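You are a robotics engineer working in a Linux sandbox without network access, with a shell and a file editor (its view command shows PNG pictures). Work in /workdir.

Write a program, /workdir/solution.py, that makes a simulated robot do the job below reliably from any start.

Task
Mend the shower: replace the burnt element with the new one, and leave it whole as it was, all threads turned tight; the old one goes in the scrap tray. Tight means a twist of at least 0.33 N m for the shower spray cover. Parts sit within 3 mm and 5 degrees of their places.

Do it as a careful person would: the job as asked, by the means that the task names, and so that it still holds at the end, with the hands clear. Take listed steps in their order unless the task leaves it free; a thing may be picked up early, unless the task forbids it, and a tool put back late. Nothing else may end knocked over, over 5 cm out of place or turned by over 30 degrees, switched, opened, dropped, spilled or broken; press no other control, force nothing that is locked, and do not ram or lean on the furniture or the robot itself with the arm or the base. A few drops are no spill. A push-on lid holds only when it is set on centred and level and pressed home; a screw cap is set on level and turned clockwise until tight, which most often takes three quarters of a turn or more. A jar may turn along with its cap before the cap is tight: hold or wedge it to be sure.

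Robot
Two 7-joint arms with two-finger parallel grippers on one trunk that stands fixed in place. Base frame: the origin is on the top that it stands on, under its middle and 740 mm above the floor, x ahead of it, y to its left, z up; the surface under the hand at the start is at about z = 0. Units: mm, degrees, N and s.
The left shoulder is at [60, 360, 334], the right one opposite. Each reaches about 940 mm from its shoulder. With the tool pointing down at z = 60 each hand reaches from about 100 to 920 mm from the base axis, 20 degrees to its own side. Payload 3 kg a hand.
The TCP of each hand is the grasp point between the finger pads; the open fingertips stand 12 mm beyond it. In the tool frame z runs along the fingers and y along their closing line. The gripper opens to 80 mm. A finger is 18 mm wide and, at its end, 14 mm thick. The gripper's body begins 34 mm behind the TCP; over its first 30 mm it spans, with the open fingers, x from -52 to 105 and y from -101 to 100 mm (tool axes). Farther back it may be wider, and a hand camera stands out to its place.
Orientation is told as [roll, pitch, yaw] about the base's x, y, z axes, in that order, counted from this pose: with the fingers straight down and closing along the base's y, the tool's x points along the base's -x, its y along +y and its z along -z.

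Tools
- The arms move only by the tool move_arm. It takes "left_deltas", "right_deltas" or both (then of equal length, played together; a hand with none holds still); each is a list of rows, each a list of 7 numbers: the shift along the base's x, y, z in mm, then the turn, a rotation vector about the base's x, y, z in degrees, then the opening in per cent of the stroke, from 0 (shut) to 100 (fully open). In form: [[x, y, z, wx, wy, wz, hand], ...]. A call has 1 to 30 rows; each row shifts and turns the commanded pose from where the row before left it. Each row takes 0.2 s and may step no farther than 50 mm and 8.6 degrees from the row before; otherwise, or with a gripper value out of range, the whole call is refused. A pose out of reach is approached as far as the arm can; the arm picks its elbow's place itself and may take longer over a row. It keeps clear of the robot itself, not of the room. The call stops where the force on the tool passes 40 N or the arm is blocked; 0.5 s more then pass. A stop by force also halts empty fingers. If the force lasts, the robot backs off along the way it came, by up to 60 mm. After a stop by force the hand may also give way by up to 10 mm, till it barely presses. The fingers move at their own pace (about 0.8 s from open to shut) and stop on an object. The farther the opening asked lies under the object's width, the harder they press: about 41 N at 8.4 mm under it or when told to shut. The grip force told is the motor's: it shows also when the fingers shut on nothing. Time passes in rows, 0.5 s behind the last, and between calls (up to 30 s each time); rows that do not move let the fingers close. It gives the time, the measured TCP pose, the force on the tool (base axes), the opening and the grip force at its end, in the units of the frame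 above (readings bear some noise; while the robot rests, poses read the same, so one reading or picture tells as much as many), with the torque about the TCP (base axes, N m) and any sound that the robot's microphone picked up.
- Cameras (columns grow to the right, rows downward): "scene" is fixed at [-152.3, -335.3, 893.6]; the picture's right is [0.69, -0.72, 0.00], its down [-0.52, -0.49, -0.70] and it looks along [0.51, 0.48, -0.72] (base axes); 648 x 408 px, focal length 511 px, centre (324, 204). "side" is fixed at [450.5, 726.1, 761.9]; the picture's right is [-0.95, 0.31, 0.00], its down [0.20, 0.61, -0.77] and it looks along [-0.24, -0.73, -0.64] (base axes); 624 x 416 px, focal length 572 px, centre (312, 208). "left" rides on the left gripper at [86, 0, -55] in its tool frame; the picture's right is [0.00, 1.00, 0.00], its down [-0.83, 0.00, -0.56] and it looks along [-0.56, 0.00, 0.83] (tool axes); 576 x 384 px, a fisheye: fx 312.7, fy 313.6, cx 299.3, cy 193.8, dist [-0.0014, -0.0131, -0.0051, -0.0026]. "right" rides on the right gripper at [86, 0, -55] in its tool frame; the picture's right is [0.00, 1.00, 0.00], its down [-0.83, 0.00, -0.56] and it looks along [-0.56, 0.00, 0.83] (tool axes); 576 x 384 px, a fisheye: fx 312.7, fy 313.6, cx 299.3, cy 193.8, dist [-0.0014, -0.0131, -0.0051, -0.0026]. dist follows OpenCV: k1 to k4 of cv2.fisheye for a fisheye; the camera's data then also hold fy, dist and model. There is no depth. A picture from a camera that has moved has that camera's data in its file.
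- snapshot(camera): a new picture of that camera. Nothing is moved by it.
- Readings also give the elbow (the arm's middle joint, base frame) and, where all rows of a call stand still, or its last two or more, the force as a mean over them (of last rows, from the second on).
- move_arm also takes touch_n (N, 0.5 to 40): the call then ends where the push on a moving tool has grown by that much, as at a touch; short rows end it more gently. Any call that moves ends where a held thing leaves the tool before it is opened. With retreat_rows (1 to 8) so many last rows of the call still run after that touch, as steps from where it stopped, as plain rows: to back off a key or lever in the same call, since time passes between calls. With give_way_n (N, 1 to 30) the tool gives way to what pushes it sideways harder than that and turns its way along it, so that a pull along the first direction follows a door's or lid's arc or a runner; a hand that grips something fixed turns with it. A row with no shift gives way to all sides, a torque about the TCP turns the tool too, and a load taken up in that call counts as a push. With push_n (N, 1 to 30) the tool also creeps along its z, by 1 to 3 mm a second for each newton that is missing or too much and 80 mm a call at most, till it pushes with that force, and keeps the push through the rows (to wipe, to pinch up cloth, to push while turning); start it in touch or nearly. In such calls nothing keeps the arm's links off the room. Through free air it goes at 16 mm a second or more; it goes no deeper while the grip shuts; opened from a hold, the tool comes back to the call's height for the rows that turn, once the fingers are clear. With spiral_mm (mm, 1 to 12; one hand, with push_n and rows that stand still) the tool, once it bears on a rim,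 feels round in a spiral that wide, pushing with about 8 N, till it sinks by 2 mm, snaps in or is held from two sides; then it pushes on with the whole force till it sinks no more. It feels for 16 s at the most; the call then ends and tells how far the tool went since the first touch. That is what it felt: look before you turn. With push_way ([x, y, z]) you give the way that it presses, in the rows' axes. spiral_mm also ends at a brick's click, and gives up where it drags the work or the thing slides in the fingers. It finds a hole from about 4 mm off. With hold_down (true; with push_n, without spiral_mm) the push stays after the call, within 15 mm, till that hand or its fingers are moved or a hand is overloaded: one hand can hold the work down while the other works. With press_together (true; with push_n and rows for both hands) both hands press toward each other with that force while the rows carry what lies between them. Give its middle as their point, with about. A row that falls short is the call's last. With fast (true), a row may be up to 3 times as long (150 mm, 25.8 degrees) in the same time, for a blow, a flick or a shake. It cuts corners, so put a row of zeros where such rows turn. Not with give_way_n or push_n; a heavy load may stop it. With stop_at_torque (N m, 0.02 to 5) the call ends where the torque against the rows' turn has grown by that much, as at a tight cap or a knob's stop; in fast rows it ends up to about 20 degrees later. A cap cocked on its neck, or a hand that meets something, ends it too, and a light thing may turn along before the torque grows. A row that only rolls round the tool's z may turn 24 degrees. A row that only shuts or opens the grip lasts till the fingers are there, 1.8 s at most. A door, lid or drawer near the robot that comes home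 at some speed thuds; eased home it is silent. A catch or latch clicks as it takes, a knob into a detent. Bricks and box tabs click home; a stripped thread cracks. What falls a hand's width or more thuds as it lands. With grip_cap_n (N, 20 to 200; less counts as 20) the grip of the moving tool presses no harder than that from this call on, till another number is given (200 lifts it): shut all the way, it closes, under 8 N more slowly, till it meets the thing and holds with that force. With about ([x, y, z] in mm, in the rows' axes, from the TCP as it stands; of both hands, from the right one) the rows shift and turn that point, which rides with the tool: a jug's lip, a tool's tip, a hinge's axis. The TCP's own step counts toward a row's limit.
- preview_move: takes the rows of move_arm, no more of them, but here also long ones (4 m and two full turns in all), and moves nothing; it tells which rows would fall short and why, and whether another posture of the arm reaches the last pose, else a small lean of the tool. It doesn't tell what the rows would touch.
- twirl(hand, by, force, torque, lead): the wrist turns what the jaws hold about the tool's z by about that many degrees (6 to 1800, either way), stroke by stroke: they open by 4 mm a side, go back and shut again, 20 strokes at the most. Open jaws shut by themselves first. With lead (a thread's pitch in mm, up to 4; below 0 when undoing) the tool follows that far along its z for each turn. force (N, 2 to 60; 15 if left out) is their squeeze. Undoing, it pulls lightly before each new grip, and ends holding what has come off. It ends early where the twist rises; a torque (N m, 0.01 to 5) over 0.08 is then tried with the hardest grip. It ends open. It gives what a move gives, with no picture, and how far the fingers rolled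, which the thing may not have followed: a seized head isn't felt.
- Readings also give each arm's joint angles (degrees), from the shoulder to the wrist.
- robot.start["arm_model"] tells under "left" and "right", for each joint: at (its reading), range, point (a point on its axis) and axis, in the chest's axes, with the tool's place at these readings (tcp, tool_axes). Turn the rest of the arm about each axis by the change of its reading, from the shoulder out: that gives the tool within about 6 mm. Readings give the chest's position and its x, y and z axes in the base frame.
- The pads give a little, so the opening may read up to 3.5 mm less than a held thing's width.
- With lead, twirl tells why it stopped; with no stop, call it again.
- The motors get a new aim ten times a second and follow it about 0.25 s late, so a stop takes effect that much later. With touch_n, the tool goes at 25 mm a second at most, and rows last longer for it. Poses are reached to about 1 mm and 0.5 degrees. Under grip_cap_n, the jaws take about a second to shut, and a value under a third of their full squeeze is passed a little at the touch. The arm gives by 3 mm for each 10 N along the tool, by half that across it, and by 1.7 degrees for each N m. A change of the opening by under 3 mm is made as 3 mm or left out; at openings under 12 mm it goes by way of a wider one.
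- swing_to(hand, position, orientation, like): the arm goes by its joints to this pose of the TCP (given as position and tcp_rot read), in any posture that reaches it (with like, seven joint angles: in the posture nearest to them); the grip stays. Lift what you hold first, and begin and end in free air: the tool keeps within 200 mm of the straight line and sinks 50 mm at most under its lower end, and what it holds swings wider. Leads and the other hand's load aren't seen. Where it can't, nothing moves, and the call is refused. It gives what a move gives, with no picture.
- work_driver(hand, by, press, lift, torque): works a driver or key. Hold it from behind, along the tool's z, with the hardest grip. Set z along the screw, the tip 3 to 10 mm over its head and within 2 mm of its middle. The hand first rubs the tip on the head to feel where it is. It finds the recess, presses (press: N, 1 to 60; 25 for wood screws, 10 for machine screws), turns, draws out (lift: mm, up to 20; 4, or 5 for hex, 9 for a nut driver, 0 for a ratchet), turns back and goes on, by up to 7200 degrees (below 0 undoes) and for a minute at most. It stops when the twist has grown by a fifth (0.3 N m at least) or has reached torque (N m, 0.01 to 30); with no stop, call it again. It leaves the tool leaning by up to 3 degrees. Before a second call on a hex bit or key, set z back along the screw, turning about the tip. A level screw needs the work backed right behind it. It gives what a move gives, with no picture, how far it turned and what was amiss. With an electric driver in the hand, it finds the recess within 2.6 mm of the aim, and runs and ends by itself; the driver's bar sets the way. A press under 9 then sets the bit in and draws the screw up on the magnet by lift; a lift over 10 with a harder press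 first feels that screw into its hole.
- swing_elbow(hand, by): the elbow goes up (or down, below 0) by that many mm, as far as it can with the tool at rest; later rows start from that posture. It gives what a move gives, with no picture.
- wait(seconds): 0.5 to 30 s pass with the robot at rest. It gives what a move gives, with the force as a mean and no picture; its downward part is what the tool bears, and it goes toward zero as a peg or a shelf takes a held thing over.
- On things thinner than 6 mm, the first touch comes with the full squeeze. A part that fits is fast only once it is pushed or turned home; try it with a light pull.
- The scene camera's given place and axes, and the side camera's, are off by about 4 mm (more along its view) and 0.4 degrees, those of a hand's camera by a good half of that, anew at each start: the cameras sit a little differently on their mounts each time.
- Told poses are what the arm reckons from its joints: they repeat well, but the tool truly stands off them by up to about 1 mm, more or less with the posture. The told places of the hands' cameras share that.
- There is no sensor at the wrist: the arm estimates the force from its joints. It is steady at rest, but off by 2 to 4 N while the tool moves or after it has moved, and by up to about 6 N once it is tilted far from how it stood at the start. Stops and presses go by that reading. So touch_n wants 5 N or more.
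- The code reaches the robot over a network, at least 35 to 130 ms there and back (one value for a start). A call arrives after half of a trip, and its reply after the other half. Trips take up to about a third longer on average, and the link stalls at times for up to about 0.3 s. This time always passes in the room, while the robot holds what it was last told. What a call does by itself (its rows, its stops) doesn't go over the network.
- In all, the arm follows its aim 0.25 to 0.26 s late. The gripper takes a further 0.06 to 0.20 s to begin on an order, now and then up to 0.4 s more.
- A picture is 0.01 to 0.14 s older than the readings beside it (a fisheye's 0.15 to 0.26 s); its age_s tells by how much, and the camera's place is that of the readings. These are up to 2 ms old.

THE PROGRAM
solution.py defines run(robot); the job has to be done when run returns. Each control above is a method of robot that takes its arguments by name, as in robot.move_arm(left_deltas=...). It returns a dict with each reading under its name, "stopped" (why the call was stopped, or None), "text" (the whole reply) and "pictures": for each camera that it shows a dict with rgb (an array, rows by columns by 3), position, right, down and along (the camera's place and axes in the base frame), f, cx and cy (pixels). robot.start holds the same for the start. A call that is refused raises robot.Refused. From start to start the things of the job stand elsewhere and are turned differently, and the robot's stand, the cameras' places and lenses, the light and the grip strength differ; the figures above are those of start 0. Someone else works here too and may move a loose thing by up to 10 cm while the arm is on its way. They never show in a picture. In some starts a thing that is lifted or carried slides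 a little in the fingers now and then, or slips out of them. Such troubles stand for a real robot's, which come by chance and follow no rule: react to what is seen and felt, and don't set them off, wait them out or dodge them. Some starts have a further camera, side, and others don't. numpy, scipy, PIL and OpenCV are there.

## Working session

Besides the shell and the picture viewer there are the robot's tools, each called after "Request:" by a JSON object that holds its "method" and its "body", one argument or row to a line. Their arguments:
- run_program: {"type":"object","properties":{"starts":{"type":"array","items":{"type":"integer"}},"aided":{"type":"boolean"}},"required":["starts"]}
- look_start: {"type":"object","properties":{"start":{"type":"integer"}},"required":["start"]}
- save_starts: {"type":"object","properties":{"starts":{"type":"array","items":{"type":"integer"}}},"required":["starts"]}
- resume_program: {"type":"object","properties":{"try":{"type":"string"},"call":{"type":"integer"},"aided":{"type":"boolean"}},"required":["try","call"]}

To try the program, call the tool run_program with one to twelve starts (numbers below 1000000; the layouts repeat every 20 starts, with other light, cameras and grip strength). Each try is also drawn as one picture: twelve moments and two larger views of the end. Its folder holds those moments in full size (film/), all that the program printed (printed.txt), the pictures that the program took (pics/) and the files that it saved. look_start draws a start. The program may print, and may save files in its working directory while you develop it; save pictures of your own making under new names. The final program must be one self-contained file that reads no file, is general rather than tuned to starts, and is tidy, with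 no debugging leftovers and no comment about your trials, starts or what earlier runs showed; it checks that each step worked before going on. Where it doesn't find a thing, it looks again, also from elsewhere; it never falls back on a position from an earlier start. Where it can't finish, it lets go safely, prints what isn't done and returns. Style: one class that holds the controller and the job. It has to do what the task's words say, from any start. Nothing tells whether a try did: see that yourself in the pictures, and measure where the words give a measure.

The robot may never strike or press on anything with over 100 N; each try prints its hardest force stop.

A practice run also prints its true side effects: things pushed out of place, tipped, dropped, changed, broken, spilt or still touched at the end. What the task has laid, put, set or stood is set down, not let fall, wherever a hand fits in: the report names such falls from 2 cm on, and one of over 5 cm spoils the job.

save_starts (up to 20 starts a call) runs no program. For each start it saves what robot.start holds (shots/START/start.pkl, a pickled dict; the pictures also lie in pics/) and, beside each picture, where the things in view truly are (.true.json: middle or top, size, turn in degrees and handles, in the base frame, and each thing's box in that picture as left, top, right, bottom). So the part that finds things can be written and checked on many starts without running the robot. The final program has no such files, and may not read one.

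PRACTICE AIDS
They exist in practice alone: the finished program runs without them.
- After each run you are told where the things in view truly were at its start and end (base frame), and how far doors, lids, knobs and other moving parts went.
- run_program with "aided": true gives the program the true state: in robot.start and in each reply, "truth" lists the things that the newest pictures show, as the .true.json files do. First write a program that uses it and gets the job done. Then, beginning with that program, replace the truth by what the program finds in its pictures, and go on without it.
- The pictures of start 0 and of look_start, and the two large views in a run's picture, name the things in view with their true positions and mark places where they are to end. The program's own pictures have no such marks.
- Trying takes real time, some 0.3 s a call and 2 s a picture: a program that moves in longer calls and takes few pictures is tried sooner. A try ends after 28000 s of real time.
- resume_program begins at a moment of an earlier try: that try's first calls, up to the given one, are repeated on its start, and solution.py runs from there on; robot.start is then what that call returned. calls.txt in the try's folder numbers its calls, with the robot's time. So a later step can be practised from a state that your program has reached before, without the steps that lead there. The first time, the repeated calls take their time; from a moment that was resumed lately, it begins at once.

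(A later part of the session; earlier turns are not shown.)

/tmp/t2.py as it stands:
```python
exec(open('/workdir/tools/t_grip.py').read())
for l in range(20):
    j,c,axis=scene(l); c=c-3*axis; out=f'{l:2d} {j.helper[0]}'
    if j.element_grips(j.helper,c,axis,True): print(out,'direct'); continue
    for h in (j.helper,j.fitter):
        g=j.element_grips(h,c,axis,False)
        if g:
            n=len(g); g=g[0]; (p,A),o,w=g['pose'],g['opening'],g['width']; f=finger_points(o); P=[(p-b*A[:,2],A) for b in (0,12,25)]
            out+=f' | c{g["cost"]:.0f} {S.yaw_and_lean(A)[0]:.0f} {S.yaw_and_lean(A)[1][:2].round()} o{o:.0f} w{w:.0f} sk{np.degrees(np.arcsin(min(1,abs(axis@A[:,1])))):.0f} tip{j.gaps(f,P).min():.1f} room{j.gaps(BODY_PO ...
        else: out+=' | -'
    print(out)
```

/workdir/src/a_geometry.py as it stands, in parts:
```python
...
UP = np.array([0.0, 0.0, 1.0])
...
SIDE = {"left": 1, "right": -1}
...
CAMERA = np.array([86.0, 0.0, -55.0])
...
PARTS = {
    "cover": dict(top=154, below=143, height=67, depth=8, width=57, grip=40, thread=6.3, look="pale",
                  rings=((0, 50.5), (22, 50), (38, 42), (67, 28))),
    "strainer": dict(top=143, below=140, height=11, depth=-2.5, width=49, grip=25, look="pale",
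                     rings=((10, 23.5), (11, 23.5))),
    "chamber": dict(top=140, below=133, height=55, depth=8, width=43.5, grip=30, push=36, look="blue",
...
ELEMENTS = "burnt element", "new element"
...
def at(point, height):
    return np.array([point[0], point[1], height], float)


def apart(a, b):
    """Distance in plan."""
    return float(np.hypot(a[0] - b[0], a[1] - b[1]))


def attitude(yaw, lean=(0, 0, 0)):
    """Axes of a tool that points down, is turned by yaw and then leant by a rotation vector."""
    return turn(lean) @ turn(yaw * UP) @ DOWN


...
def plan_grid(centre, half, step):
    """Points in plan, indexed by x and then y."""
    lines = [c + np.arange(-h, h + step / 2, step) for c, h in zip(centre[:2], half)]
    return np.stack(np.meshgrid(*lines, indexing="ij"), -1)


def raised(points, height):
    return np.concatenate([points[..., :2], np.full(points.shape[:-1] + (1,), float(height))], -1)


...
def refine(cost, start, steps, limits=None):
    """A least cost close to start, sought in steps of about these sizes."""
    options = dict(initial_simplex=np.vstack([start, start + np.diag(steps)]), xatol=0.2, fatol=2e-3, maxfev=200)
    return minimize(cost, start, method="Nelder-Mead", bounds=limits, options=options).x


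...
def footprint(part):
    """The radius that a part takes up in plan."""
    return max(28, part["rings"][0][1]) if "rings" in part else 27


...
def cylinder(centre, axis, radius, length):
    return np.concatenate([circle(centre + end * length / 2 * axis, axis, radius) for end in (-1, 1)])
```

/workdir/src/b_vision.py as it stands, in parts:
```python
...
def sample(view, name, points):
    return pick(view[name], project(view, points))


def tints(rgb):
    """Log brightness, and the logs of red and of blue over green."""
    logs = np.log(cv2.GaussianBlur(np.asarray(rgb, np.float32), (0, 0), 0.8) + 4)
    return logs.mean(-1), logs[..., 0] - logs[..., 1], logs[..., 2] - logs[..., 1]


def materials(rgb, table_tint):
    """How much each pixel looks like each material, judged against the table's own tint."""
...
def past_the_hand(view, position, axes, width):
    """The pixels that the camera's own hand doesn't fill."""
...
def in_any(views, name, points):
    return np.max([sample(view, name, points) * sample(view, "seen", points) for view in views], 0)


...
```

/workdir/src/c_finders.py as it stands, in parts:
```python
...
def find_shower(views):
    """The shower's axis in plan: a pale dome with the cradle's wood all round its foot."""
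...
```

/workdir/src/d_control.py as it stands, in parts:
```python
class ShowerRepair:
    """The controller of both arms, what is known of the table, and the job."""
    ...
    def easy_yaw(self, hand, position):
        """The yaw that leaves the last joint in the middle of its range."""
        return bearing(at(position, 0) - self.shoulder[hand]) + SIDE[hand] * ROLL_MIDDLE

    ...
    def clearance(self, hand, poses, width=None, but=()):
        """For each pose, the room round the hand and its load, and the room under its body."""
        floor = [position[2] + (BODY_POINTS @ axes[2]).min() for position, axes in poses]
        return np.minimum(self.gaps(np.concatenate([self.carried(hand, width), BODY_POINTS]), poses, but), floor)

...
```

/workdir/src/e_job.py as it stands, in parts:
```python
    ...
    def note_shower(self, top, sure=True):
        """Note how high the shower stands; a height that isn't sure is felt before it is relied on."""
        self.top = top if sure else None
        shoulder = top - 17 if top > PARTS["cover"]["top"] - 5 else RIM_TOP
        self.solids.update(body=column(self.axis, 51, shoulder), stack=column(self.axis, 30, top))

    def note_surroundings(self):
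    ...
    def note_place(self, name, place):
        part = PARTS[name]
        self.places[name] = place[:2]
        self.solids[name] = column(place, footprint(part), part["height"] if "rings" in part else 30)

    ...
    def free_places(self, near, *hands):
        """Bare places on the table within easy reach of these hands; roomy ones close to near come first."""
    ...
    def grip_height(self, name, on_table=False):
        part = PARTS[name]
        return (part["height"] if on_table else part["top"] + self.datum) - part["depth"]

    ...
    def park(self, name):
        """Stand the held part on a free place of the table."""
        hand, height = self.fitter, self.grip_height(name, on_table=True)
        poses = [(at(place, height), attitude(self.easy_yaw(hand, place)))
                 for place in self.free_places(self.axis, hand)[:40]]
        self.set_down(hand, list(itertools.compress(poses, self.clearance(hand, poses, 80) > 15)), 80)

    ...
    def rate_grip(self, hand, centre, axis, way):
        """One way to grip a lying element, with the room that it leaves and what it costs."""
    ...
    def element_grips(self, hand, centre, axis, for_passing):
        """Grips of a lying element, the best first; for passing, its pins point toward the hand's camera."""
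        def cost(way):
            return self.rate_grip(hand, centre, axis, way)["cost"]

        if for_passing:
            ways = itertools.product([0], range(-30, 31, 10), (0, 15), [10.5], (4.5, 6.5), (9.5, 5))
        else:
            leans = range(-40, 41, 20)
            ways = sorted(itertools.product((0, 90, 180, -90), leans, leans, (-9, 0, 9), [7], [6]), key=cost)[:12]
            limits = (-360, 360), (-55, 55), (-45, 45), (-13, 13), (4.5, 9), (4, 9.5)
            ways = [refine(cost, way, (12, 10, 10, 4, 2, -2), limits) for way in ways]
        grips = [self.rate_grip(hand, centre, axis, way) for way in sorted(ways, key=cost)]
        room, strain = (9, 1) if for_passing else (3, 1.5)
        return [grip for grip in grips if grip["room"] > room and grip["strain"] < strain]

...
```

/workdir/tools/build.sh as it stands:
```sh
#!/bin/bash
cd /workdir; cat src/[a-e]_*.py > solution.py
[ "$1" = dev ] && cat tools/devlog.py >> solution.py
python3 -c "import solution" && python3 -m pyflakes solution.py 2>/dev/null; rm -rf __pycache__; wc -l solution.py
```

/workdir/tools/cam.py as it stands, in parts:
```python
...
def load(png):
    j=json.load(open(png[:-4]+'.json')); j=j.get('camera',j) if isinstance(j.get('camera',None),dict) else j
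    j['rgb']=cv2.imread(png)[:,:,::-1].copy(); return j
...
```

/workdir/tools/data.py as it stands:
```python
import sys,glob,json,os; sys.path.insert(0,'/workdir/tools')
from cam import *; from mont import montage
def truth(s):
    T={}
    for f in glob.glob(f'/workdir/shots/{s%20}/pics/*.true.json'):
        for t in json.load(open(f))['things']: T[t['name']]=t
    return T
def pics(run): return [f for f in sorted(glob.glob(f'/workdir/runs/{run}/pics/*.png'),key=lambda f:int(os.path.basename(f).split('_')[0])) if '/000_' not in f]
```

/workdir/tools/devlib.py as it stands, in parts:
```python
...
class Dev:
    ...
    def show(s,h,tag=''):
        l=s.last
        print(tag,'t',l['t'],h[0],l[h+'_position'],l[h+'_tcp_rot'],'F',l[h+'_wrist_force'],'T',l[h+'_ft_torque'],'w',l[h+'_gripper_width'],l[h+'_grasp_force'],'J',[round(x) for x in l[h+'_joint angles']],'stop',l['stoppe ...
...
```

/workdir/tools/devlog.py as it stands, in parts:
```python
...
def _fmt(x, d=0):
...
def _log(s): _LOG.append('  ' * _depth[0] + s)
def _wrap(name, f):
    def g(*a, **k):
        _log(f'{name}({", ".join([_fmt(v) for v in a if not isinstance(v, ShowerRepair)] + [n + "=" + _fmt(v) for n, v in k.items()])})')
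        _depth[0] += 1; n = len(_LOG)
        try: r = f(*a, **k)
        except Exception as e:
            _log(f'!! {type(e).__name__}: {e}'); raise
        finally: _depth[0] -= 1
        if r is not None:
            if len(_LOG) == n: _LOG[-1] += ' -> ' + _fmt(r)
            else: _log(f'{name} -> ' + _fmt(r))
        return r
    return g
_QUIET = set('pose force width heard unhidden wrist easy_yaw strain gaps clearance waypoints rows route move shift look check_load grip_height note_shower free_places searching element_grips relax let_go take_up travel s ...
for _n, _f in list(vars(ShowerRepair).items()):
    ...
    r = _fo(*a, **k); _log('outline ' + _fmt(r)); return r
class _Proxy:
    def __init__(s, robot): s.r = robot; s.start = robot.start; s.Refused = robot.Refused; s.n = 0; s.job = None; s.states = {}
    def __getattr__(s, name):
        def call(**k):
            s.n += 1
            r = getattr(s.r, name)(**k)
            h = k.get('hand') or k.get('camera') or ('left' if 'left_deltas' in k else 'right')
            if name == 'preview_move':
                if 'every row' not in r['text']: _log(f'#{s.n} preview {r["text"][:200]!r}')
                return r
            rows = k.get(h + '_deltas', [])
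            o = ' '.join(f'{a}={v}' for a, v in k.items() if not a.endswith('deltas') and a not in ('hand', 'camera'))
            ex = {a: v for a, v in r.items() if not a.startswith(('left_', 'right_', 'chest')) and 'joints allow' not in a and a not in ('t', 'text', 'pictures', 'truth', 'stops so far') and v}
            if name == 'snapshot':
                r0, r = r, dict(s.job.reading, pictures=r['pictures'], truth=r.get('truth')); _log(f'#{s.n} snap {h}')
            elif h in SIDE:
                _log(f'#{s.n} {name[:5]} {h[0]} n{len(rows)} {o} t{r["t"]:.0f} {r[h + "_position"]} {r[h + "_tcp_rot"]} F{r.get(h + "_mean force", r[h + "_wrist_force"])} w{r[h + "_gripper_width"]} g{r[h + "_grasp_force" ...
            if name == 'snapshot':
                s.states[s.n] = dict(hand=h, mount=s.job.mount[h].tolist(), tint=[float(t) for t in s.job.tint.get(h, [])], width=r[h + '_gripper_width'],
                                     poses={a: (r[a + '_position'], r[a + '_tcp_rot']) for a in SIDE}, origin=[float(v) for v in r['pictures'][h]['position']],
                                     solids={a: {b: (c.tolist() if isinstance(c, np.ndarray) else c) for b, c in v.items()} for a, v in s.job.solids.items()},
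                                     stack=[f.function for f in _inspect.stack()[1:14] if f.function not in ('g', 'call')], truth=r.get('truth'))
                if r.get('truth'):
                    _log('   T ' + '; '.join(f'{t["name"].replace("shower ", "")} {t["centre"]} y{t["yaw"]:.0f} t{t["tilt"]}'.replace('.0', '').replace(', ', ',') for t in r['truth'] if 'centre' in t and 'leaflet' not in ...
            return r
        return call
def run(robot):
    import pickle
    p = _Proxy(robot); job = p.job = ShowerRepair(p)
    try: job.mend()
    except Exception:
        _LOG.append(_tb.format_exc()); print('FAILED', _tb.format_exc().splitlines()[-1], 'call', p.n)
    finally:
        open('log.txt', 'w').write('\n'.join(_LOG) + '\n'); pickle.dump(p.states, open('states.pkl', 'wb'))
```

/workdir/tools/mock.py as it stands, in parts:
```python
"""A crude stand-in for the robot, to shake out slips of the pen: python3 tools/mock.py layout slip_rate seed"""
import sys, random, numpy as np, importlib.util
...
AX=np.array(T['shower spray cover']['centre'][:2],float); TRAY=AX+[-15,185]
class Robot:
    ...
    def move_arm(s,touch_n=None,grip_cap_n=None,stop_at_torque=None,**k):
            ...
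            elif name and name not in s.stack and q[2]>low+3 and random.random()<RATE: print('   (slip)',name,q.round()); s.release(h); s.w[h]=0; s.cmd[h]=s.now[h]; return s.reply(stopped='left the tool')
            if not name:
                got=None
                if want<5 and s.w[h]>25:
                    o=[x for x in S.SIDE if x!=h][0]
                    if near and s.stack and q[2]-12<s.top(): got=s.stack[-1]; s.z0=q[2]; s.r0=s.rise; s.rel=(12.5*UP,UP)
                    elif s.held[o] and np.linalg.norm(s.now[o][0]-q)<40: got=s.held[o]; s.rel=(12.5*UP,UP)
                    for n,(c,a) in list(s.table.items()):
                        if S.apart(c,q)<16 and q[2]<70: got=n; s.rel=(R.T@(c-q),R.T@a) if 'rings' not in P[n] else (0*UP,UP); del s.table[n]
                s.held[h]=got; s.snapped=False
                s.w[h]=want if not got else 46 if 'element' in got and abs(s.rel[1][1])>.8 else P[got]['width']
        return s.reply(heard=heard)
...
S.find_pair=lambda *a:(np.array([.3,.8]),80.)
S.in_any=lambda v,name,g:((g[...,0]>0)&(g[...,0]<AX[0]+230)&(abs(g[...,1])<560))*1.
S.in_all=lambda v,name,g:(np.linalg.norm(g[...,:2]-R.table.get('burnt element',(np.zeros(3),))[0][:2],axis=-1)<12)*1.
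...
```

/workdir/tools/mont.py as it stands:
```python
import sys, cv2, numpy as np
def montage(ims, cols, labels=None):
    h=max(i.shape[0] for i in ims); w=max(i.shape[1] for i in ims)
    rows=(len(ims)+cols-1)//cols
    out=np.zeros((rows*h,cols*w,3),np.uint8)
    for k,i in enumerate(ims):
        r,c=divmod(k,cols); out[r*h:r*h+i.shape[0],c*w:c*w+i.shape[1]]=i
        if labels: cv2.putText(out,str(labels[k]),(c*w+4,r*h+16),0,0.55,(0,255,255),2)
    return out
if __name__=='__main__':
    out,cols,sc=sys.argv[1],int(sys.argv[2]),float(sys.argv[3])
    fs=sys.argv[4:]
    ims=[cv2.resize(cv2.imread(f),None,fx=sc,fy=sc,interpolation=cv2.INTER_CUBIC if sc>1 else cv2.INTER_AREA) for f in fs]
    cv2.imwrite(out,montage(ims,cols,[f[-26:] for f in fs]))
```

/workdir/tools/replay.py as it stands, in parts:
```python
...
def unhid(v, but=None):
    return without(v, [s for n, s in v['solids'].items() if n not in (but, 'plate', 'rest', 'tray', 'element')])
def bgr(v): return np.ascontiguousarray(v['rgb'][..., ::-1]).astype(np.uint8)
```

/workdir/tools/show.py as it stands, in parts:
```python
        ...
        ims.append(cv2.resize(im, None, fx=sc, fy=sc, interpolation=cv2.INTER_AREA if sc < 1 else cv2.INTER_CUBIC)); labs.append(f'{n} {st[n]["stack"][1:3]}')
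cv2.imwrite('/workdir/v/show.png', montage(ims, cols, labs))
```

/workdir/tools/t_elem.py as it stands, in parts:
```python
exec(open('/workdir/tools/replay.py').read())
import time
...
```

```bash
cd /workdir; cat tools/offline.py; ls runs | tail -14; python3 - <<'EOF'
import pickle,glob
d=sorted(glob.glob('/workdir/runs/*025_start3'))[-1]
st=pickle.load(open(d+'/states.pkl','rb'))
for n,s in list(sorted(st.items()))[:4]: print(n,s['hand'],s['stack'][:3],s['tint'])
EOF
```

```text
import sys; sys.path.insert(0,'/workdir/tools')
from data import *
import data
exec(open('/workdir/src/a_geometry.py').read()); exec(open('/workdir/src/b_vision.py').read())
np.set_printoptions(precision=2,suppress=True,linewidth=200)
MOUNT=np.array([[0,1,0],[-0.8284,0,-0.5602],[-0.5602,0,0.8284]])
def mkview(f,tint=None,width=0):
    c=load(f)
    if tint is None:
        _,r,b=tints(c['rgb']); tint=(np.median(r[60:300,40:540]),np.median(b[60:300,40:540]))
    v=dict(origin=np.array(c['position']),axes=np.array([c['right'],c['down'],c['along']]),focal=np.array([c['f'],c['fy']]),centre=np.array([c['cx'],c['cy']])-0.5,dist=c['dist'],rgb=c['rgb'],tint=tint,**materials(c['rgb'],tint))
    ax=v['axes'].T@MOUNT; v['tool']=(v['origin']-ax@CAMERA,ax)
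    v['seen']=past_the_hand(v,*v['tool'],width); v['hand']=f.split('_')[-1][:-4]
    return v
def classes(v):
    im=(v['table'][...,None]*[0,140,0]+v['pale'][...,None]*[255,255,255]+v['wood'][...,None]*[40,110,170]+v['red'][...,None]*[0,0,255]+v['blue'][...,None]*[255,0,0]+v['brass'][...,None]*[0,255,255]+v['dark'][...,None]*[255,0,255])
    return (im.clip(0,255)*(0.4+0.6*v['seen'][...,None])).astype(np.uint8)
exec(open('/workdir/src/c_finders.py').read())
ROBOT=[column((0,0),48,900),column((45,360),105,600),column((45,-360),105,600)]
021_start1
022_start1
023_start1
024_start1
025_start0
025_start1
025_start2
025_start3
025_start4
025_start5
025_start6
025_start7
025_start8
025_start9
6 left ['look', 'survey', 'prepare'] []
8 right ['look', 'survey', 'prepare'] []
15 left ['look', 'look_at', 'calibrate'] [-0.1017143726348877, -0.22681212425231934]
20 left ['look', 'look_at', 'calibrate'] [-0.1017143726348877, -0.22681212425231934]
```

```bash
cd /workdir; python3 - <<'EOF'
p='src/e_job.py'; s=open(p).read()
old=s[s.index('            leans = range(-40, 41, 20)\n'):s.index('        grips = [self.rate_grip(hand, centre, axis, way) for way in sorted(ways')]
s=s.replace(old,'''            leans = range(-40, 41, 20)
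            limits = (-360, 360), (-55, 55), (-45, 45), (-13, 13), (4.5, 9), (4, 9.5)
            ways = [min(itertools.product([square + off], leans, leans, (-9, 0, 9), [8], [5]), key=cost)
                    for square in (0, 90, 180, -90) for off in (-15, 0, 15)]
            for steps in ((10, 10, 10, 4, -2, 2), (-4, -4, -4, -2, -1, 1)):
                ways = [refine(cost, way, steps, limits) for way in ways]
''')
open(p,'w').write(s)
EOF
tools/build.sh; time python3 /tmp/t2.py | grep -v direct
cat > tools/t_park.py <<'EOF'
exec(open('/workdir/tools/t_grip.py').read())
import pickle,glob,os
from cam import load
MOUNT=np.array([[0,1,0],[-0.8284,0,-0.5602],[-0.5602,0,0.8284]])
def view(f):
    c=load(f); _,r,b=tints(c['rgb']); tint=(np.median(r[60:300,40:540]),np.median(b[60:300,40:540]))
    v=dict(origin=np.array(c['position']),axes=np.array([c['right'],c['down'],c['along']]),focal=np.array([c['f'],c['fy']]),centre=np.array([c['cx'],c['cy']])-0.5,dist=c['dist'],**materials(c['rgb'],tint))
    ax=v['axes'].T@MOUNT; v['seen']=past_the_hand(v,v['origin']-ax@CAMERA,ax,0); return v
for l in map(int,sys.argv[2:]):
    d=sorted(glob.glob(f'/workdir/runs/*{sys.argv[1]}_start{l}'))[-1]
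    fs=[f for f in sorted(glob.glob(d+'/pics/*.png'),key=lambda f:int(os.path.basename(f).split('_')[0])) if not os.path.basename(f).startswith('000_')][:2]
    j=ShowerRepair(R); j.overview=[view(f) for f in fs]; j.axis=find_shower(j.overview)
    j.helper,j.fitter=sorted(SIDE,key=lambda h:apart(j.axis,j.shoulder[h])-20*SIDE[h]); j.note_shower(154); j.note_surroundings()
    out=f'{l} {j.fitter} ax{j.axis}'
    for name in ('cover','strainer','chamber'):
        hand,height=j.fitter,j.grip_height(name,True); P=PARTS[name]
        j.load[hand]=dict(points=cylinder((P['height']/2-P['depth'])*UP,UP,footprint(P),P['height']))
        pl=j.free_places(j.axis,hand); poses=[(at(p,height),attitude(j.easy_yaw(hand,p))) for p in pl[:40]]
        c=j.clearance(hand,poses,80); ok=np.flatnonzero(c>15)
        out+=f' | {name} n{len(pl)} ok{len(ok)}'
        if len(ok): out+=f' {pl[ok[0]][:2]} c{c[ok[0]]:.0f}'; j.note_place(name,pl[ok[0]])
    for h in SIDE: out+=f' | {h} {j.free_places(j.places["new element"],h,j.helper)[:1,:2]}'
    print(out)
EOF
python3 tools/t_park.py 025 0 1 2 3 4 5 6 7 8 9
```

```text
1471 solution.py
 2 l | c27 -126 [ 22. -20.] o57 w47 sk82 tip-2.2 room18 s0.0 | c33 172 [ -9. -16.] o48 w22 sk34 tip5.1 room16 s0.7
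 3 l | c-1 -105 [-0.  0.] o44 w22 sk5 tip7.0 room18 s0.0 | c0 70 [-7.  2.] o42 w22 sk0 tip7.6 room28 s0.3
 4 r | c2 96 [-1. 10.] o44 w22 sk6 tip11.4 room18 s0.4 | c2 -88 [11.  9.] o45 w22 sk10 tip9.5 room18 s0.0
 5 r | c26 91 [-28.  -0.] o66 w47 sk90 tip-0.9 room11 s0.0 | c22 -82 [-16.   2.] o68 w47 sk81 tip2.2 room11 s0.0
 6 l | c4 152 [27.  3.] o44 w22 sk5 tip6.0 room36 s0.0 | c12 65 [-6. 20.] o68 w47 sk83 tip18.9 room29 s0.5
 7 l | c24 176 [ -1. -39.] o33 w22 sk3 tip-1.4 room17 s1.1 | c19 176 [ -1. -38.] o32 w22 sk3 tip-1.3 room17 s0.0
10 l | c12 -59 [-0.  0.] o31 w22 sk0 tip-0.8 room31 s0.0 | c16 122 [-18.  -0.] o31 w22 sk0 tip-0.7 room29 s0.5
12 l | c-0 120 [ 1. -0.] o43 w22 sk3 tip21.0 room18 s0.2 | c23 32 [-15.  30.] o67 w47 sk86 tip13.1 room7 s1.0
14 r | c13 136 [  8. -11.] o31 w22 sk0 tip9.2 room7 s1.0 | c10 137 [  9. -11.] o31 w22 sk0 tip9.2 room7 s0.0
15 r | c5 42 [-6. -1.] o44 w22 sk6 tip21.8 room18 s0.9 | c3 -130 [ 23. -21.] o42 w22 sk1 tip11.3 room18 s0.0
17 r | c13 146 [-9. 36.] o36 w22 sk1 tip5.8 room7 s0.0 | c13 -34 [-9. 36.] o36 w22 sk1 tip5.8 room7 s0.0
18 l | c24 92 [13.  2.] o68 w47 sk80 tip6.0 room7 s1.1 | c20 92 [13.  2.] o68 w47 sk80 tip6.0 room7 s0.4
0 right ax[276.   0.] | cover n110 ok33 [400. 180.] c30 | strainer n110 ok37 [ 380. -480.] c48 | chamber n110 ok35 [ 540. -520.] c51 | left [[ 160. -120.]] | right [[380. 120.]]
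1 right ax[276.   0.] | cover n262 ok35 [420. 140.] c34 | strainer n262 ok31 [ 500. -320.] c48 | chamber n262 ok21 [ 420. -120.] c20 | left [[ 340. -140.]] | right [[ 340. -140.]]
2 right ax[276.   0.] | cover n156 ok35 [420. 160.] c41 | strainer n156 ok32 [ 400. -380.] c48 | chamber n156 ok32 [ 340. -140.] c16 | left [[400. 340.]] | right [[400.  60.]]
3 right ax[272. 108.] | cover n177 ok40 [ 380. -220.] c87 | strainer n177 ok34 [ 540. -320.] c36 | chamber n177 ok32 [ 400. -400.] c47 | left [[ 260. -200.]] | right [[ 340. -100.]]
4 left ax[224. -52.] | cover n121 ok40 [400. 340.] c71 | strainer n121 ok40 [540. 460.] c32 | chamber n121 ok31 [360. 540.] c61 | left [[ 380. -180.]] | right [[ 400. -380.]]
5 left ax[ 272. -100.] | cover n140 ok37 [400. 300.] c85 | strainer n140 ok35 [560. 400.] c37 | chamber n140 ok30 [380. 480.] c46 | left [[ 420. -160.]] | right [[ 420. -300.]]
6 right ax[272. 108.] | cover n285 ok40 [420. -80.] c80 | strainer n285 ok32 [ 400. -260.] c47 | chamber n285 ok20 [ 560. -200.] c36 | left [[ 360. -180.]] | right [[ 360. -180.]]
7 right ax[276.   0.] | cover n199 ok40 [ 400. -340.] c90 | strainer n199 ok18 [ 380. -180.] c16 | chamber n199 ok33 [380. 140.] c17 | left [[400. 380.]] | right [[ 400. -100.]]
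8 right ax[276.   0.] | cover n299 ok40 [ 400. -200.] c77 | strainer n299 ok22 [440. 140.] c32 | chamber n299 ok27 [460. -60.] c22 | left [[420. 320.]] | right [[ 340. -140.]]
9 right ax[272.  -4.] | cover n280 ok40 [ 420. -200.] c79 | strainer n280 ok27 [ 400. -380.] c48 | chamber n280 ok15 [440. -60.] c21 | left [[ 340. -140.]] | right [[ 340. -140.]]
real	4m7.932s
user	3m46.806s
sys	0m0.237s
```

```bash
cd /workdir; cat > /tmp/t3.py <<'EOF'
import sys; sys.argv=['',"025"]
exec(open('/workdir/tools/t_park.py').read())
from mont import montage
ims=[]
for l in (0,4,8):
    d=sorted(glob.glob(f'/workdir/runs/*025_start{l}'))[-1]
    fs=[f for f in sorted(glob.glob(d+'/pics/*.png'),key=lambda f:int(os.path.basename(f).split('_')[0])) if not os.path.basename(f).startswith('000_')][:2]
    V=[view(f) for f in fs]; g=raised(plan_grid((300,0),(400,800),3),0)
    for v,f in zip(V,fs):
        rgb=load(f)['rgb']
        for i in range(3): v[f'c{i}']=rgb[...,2-i].astype(np.float32)
    im=np.stack([np.where(g[...,1]>0,*[sample(v,f'c{i}',g)*sample(v,'seen',g) for v in (V if 'left' in fs[0] else V[::-1])]) for i in range(3)],-1)
    t=in_any(V,'table',g)
    ims+= [im[::-1,::-1].astype(np.uint8).copy(),np.repeat((t*255)[::-1,::-1,None],3,2).astype(np.uint8).copy()]
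cv2.imwrite('/workdir/v/show.png',montage(ims,2,['']*6))
EOF
python3 /tmp/t3.py
```

```text
(no output)
```

View /workdir/v/show.png

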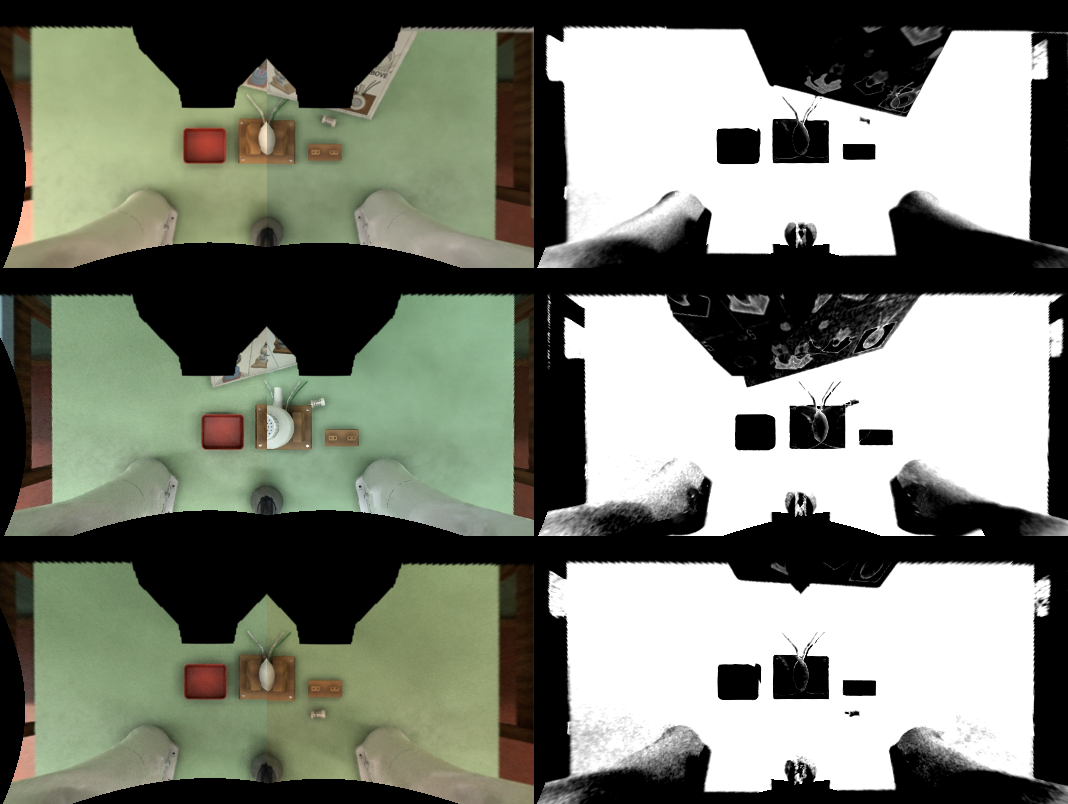

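```bash
cd /workdir; python3 - <<'EOF'
p='tools/mock.py'; s=open(p).read()
s=s.replace("((g[...,0]>0)&(g[...,0]<AX[0]+230)&(abs(g[...,1])<560))*1.","((g[...,0]>0)&((g[...,0]<AX[0]+230)|(abs(g[...,1]-48)>260))&(g[...,0]<700)&(abs(g[...,1])<680))*1.")
open(p,'w').write(s)
p='tools/devlog.py'; s=open(p).read()
a=s.index("_QUIET = set("); b=s.index("\n",a)
s=s[:a]+"_QUIET = set('pose yaw force width last_joint unhidden wrist easy_yaw strain gaps carried clearance waypoints rows route in_reach play move shift back_off look check_loads grip_height note_shower note_place note_tray note_load free_places rate_grip element_grips relax let_go travel settle excess shower_top roll_room lying_at stand_by go_to_first'.split())"+s[b:]
s=s.replace('''            if name == 'snapshot':
                s.states''','''                for t in (r.get('truth') or []):
                    if s.job.load[h] and s.job.load[h]['name'].split()[-1] in t['name'] and 'centre' in t: _log(f'   held {t["name"]} {t["centre"]} t{t["tilt"]}')
            if name == 'snapshot':
                s.states''')
s=s.replace('''class _Proxy:''','''_eg = ShowerRepair.element_grips
def _eg2(self, *a):
    r = _eg(self, *a); _log('element_grips ' + _fmt(a) + f' n{len(r)} ' + (_fmt(r[0]) if r else '')); return r
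ShowerRepair.element_grips = _eg2
class _Proxy:''')
s=s.replace("print('FAILED'","print('FAILED'").replace("    finally:\n        open('log.txt'","    finally:\n        print('t', job.reading['t'], 'calls', p.n)\n        open('log.txt'")
open(p,'w').write(s)
p='tools/replay.py'; s=open(p).read()
s=s.replace("(but, 'plate', 'rest', 'tray', 'element')","(but, 'plate', 'rest', 'tray', 'element', *ELEMENTS)")
open(p,'w').write(s)
EOF
tools/build.sh; (for l in 0 2 4 6 8 10 12 14 16 18; do python3 tools/mock.py $l 0 $l 2>&1 | tail -4 | cut -c1-220; done > /tmp/m0.txt &  for l in 1 3 5 7 9 11 13 15 17 19; do python3 tools/mock.py $l 0 $l 2>&1 | tail -4| cut -c1-220; done > /tmp/m1.txt; wait); cat /tmp/m0.txt /tmp/m1.txt
```

```text
1471 solution.py
Still running in the background as job /tmp/bash_jobs.1000/4ec15e03c8bf (pid 6278).
```

```bash
cat /tmp/m0.txt /tmp/m1.txt; ps aux | grep mock | head -4
```

```text
The shower is mended.
layout 0 t 558 calls 354 ['new element', 'chamber', 'strainer', 'cover'] 0 {'burnt element': [260.0, 185.0]} tray [260. 185.]
The shower is mended.
layout 2 t 558 calls 360 ['new element', 'chamber', 'strainer', 'cover'] 0 {'burnt element': [260.0, 185.0]} tray [260. 185.]
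The shower is mended.
layout 4 t 525 calls 335 ['new element', 'chamber', 'strainer', 'cover'] 0 {'burnt element': [210.0, 135.0]} tray [210. 135.]
The shower is mended.
layout 6 t 567 calls 357 ['new element', 'chamber', 'strainer', 'cover'] 0 {'burnt element': [260.0, 285.0]} tray [260. 285.]
The shower is mended.
layout 8 t 520 calls 335 ['new element', 'chamber', 'strainer', 'cover'] 0 {'burnt element': [260.0, 185.0]} tray [260. 185.]
The shower is mended.
layout 10 t 522 calls 332 ['new element', 'chamber', 'strainer', 'cover'] 0 {'burnt element': [210.0, 235.0]} tray [210. 235.]
The shower is mended.
layout 12 t 525 calls 332 ['new element', 'chamber', 'strainer', 'cover'] 0 {'burnt element': [160.0, 185.0]} tray [160. 185.]
The shower is mended.
layout 14 t 555 calls 361 ['new element', 'chamber', 'strainer', 'cover'] 0 {'burnt element': [210.0, 135.0]} tray [210. 135.]
The shower is mended.
layout 16 t 574 calls 357 ['new element', 'chamber', 'strainer', 'cover'] 0 {'burnt element': [260.0, 185.0]} tray [260. 185.]
The shower is mended.
layout 18 t 652 calls 410 ['new element', 'chamber', 'strainer', 'cover'] 0 {'burnt element': [260.0, 235.0]} tray [260. 235.]
The shower is mended.
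layout 1 t 554 calls 355 ['new element', 'chamber', 'strainer', 'cover'] 0 {'burnt element': [260.0, 185.0]} tray [260. 185.]
The shower is mended.
layout 3 t 535 calls 332 ['new element', 'chamber', 'strainer', 'cover'] 0 {'burnt element': [260.0, 285.0]} tray [260. 285.]
Setback: the left hand can't get where it is needed
Setback: the left hand can't get where it is needed
Not done: take off the strainer; take off the chamber with its seal; lay the burnt element in the scrap tray; plug in the new element; put back the chamber with its seal; put back the strainer; screw on the cover; take t
layout 5 t 168 calls 91 ['burnt element', 'chamber', 'strainer'] 6.3 {'new element': [279.0, 14.0], 'cover': [380.0, 240.0]} tray [260.  85.]
Setback: the new element is no longer where it was seen
Setback: the new element is no longer where it was seen
Not done: plug in the new element; put back the chamber with its seal; put back the strainer; screw on the cover.
layout 7 t 511 calls 252 [] 6.3 {'new element': [242.0, 114.0], 'cover': [400.0, -260.0], 'strainer': [400.0, 160.0], 'chamber': [420.0, -120.0], 'burnt element': [260.0, 185.0]} tray [260. 185.]
The shower is mended.
layout 9 t 521 calls 335 ['new element', 'chamber', 'strainer', 'cover'] 0 {'burnt element': [260.0, 185.0]} tray [260. 185.]
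The shower is mended.
layout 11 t 522 calls 329 ['new element', 'chamber', 'strainer', 'cover'] 0 {'burnt element': [260.0, 185.0]} tray [260. 185.]
Setback: the right hand can't get where it is needed
Setback: the right hand can't get where it is needed
Not done: take off the chamber with its seal; lay the burnt element in the scrap tray; plug in the new element; put back the chamber with its seal; put back the strainer; screw on the cover; take the hands clear.
layout 13 t 204 calls 112 ['burnt element', 'chamber'] 6.3 {'new element': [348.0, -38.0], 'cover': [400.0, -260.0], 'strainer': [580.0, -320.0]} tray [260. 285.]
The shower is mended.
layout 15 t 609 calls 384 ['new element', 'chamber', 'strainer', 'cover'] 0 {'burnt element': [260.0, 135.0]} tray [260. 135.]
agent     6404  0.0  0.0   4320  2628 ?        S    22:55   0:00 grep mock
```

```bash
cd /workdir; kill -- -$(cat /tmp/bash_jobs.1000/4ec15e03c8bf/pid); sed -i 's/for place in self.free_places(self.axis, hand)\[:40\]\]/for place in self.free_places(self.axis, hand)]/' src/e_job.py; sed -i 's/S.apart(c,q)<16 and/S.apart(c,q)<24 and/' tools/mock.py; tools/build.sh; (for l in 5 13 7; do timeout 150 python3 tools/mock.py $l 0 $l 2>&1 | tail -3 | cut -c1-220; done > /tmp/m0.txt &  for l in 17 19; do timeout 200 python3 -u tools/mock.py $l 0 $l 2>&1 | tail -4| cut -c1-220; done > /tmp/m1.txt; wait); cat /tmp/m0.txt /tmp/m1.txt
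```

```text
1471 solution.py
The shower is mended.
layout 5 t 660 calls 408 ['new element', 'chamber', 'strainer', 'cover'] 0 {'burnt element': [260.0, 85.0]} tray [260.  85.]
The shower is mended.
layout 13 t 546 calls 329 ['new element', 'chamber', 'strainer', 'cover'] 0 {'burnt element': [260.0, 285.0]} tray [260. 285.]
Setback: there is no grip for the new element where it lies
Setback: there is no grip for the new element where it lies
Setback: there is no grip for the new element where it lies
The shower is mended.
layout 19 t 521 calls 335 ['new element', 'chamber', 'strainer', 'cover'] 0 {'burnt element': [260.0, 185.0]} tray [260. 185.]
```

```bash
cd /workdir; cat > solution.py <<'EOF'
def run(robot):
    for rows in ([[0,0,0.12,0,0,22,100]]*2, [[0,0,0,0.4,0,0,100]], [[0,0,-0.12,0,0,-22,100]]*2, [[0,0,0,1.5,0,0,100]], [[0,0,0.12,0,0,22,100]]*2):
        try:
            r = robot.move_arm(right_deltas=rows); print('ok', r['t'], r['right_tcp_rot'])
        except robot.Refused as e: print('refused', str(e)[:200])
EOF
```

```text
(no output)
```

Request:
{"method": "run_program", "body": {
  "starts": [1],
  "aided": true
}}

```text
start 1: the program ran to its end; ended at 5 s after 5 calls; force stops 0; side effects: none; picture: runs/026_start1/film.png
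truly, at the start (base frame, mm): new element middle [304.0, -244.0, 12.0], turned -52.0 degrees; shower spray cover middle [275.0, 0.0, 121.0], turned -90.0 degrees; scrap top [260.0, 185.0, 4.0], turned -90.0 degrees; electric shower leaflet middle [604.0, 23.0, 133.0], turned -91.0 degrees; scrap tray middle [260.0, 185.0, 15.0], turned -90.0 degrees
truly, at the end (base frame, mm): new element middle [304.0, -244.0, 12.0], turned -52.0 degrees; shower spray cover middle [275.0, 0.0, 121.0], turned -90.0 degrees; scrap top [260.0, 185.0, 4.0], turned -90.0 degrees; electric shower leaflet middle [604.0, 23.0, 133.0], turned -91.0 degrees; scrap tray middle [260.0, 185.0, 15.0], turned -90.0 degrees
ok 1.0 [0.1, 0.1, 44.5]
ok 1.9 [0.3, -0.3, 44.1]
ok 2.9 [0.2, -0.4, -0.5]
ok 3.7 [1.8, -0.2, -0.1]
ok 4.8 [1.9, -0.3, 44.5]
```

```bash
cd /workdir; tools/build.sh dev
```

```text
1549 solution.py
```

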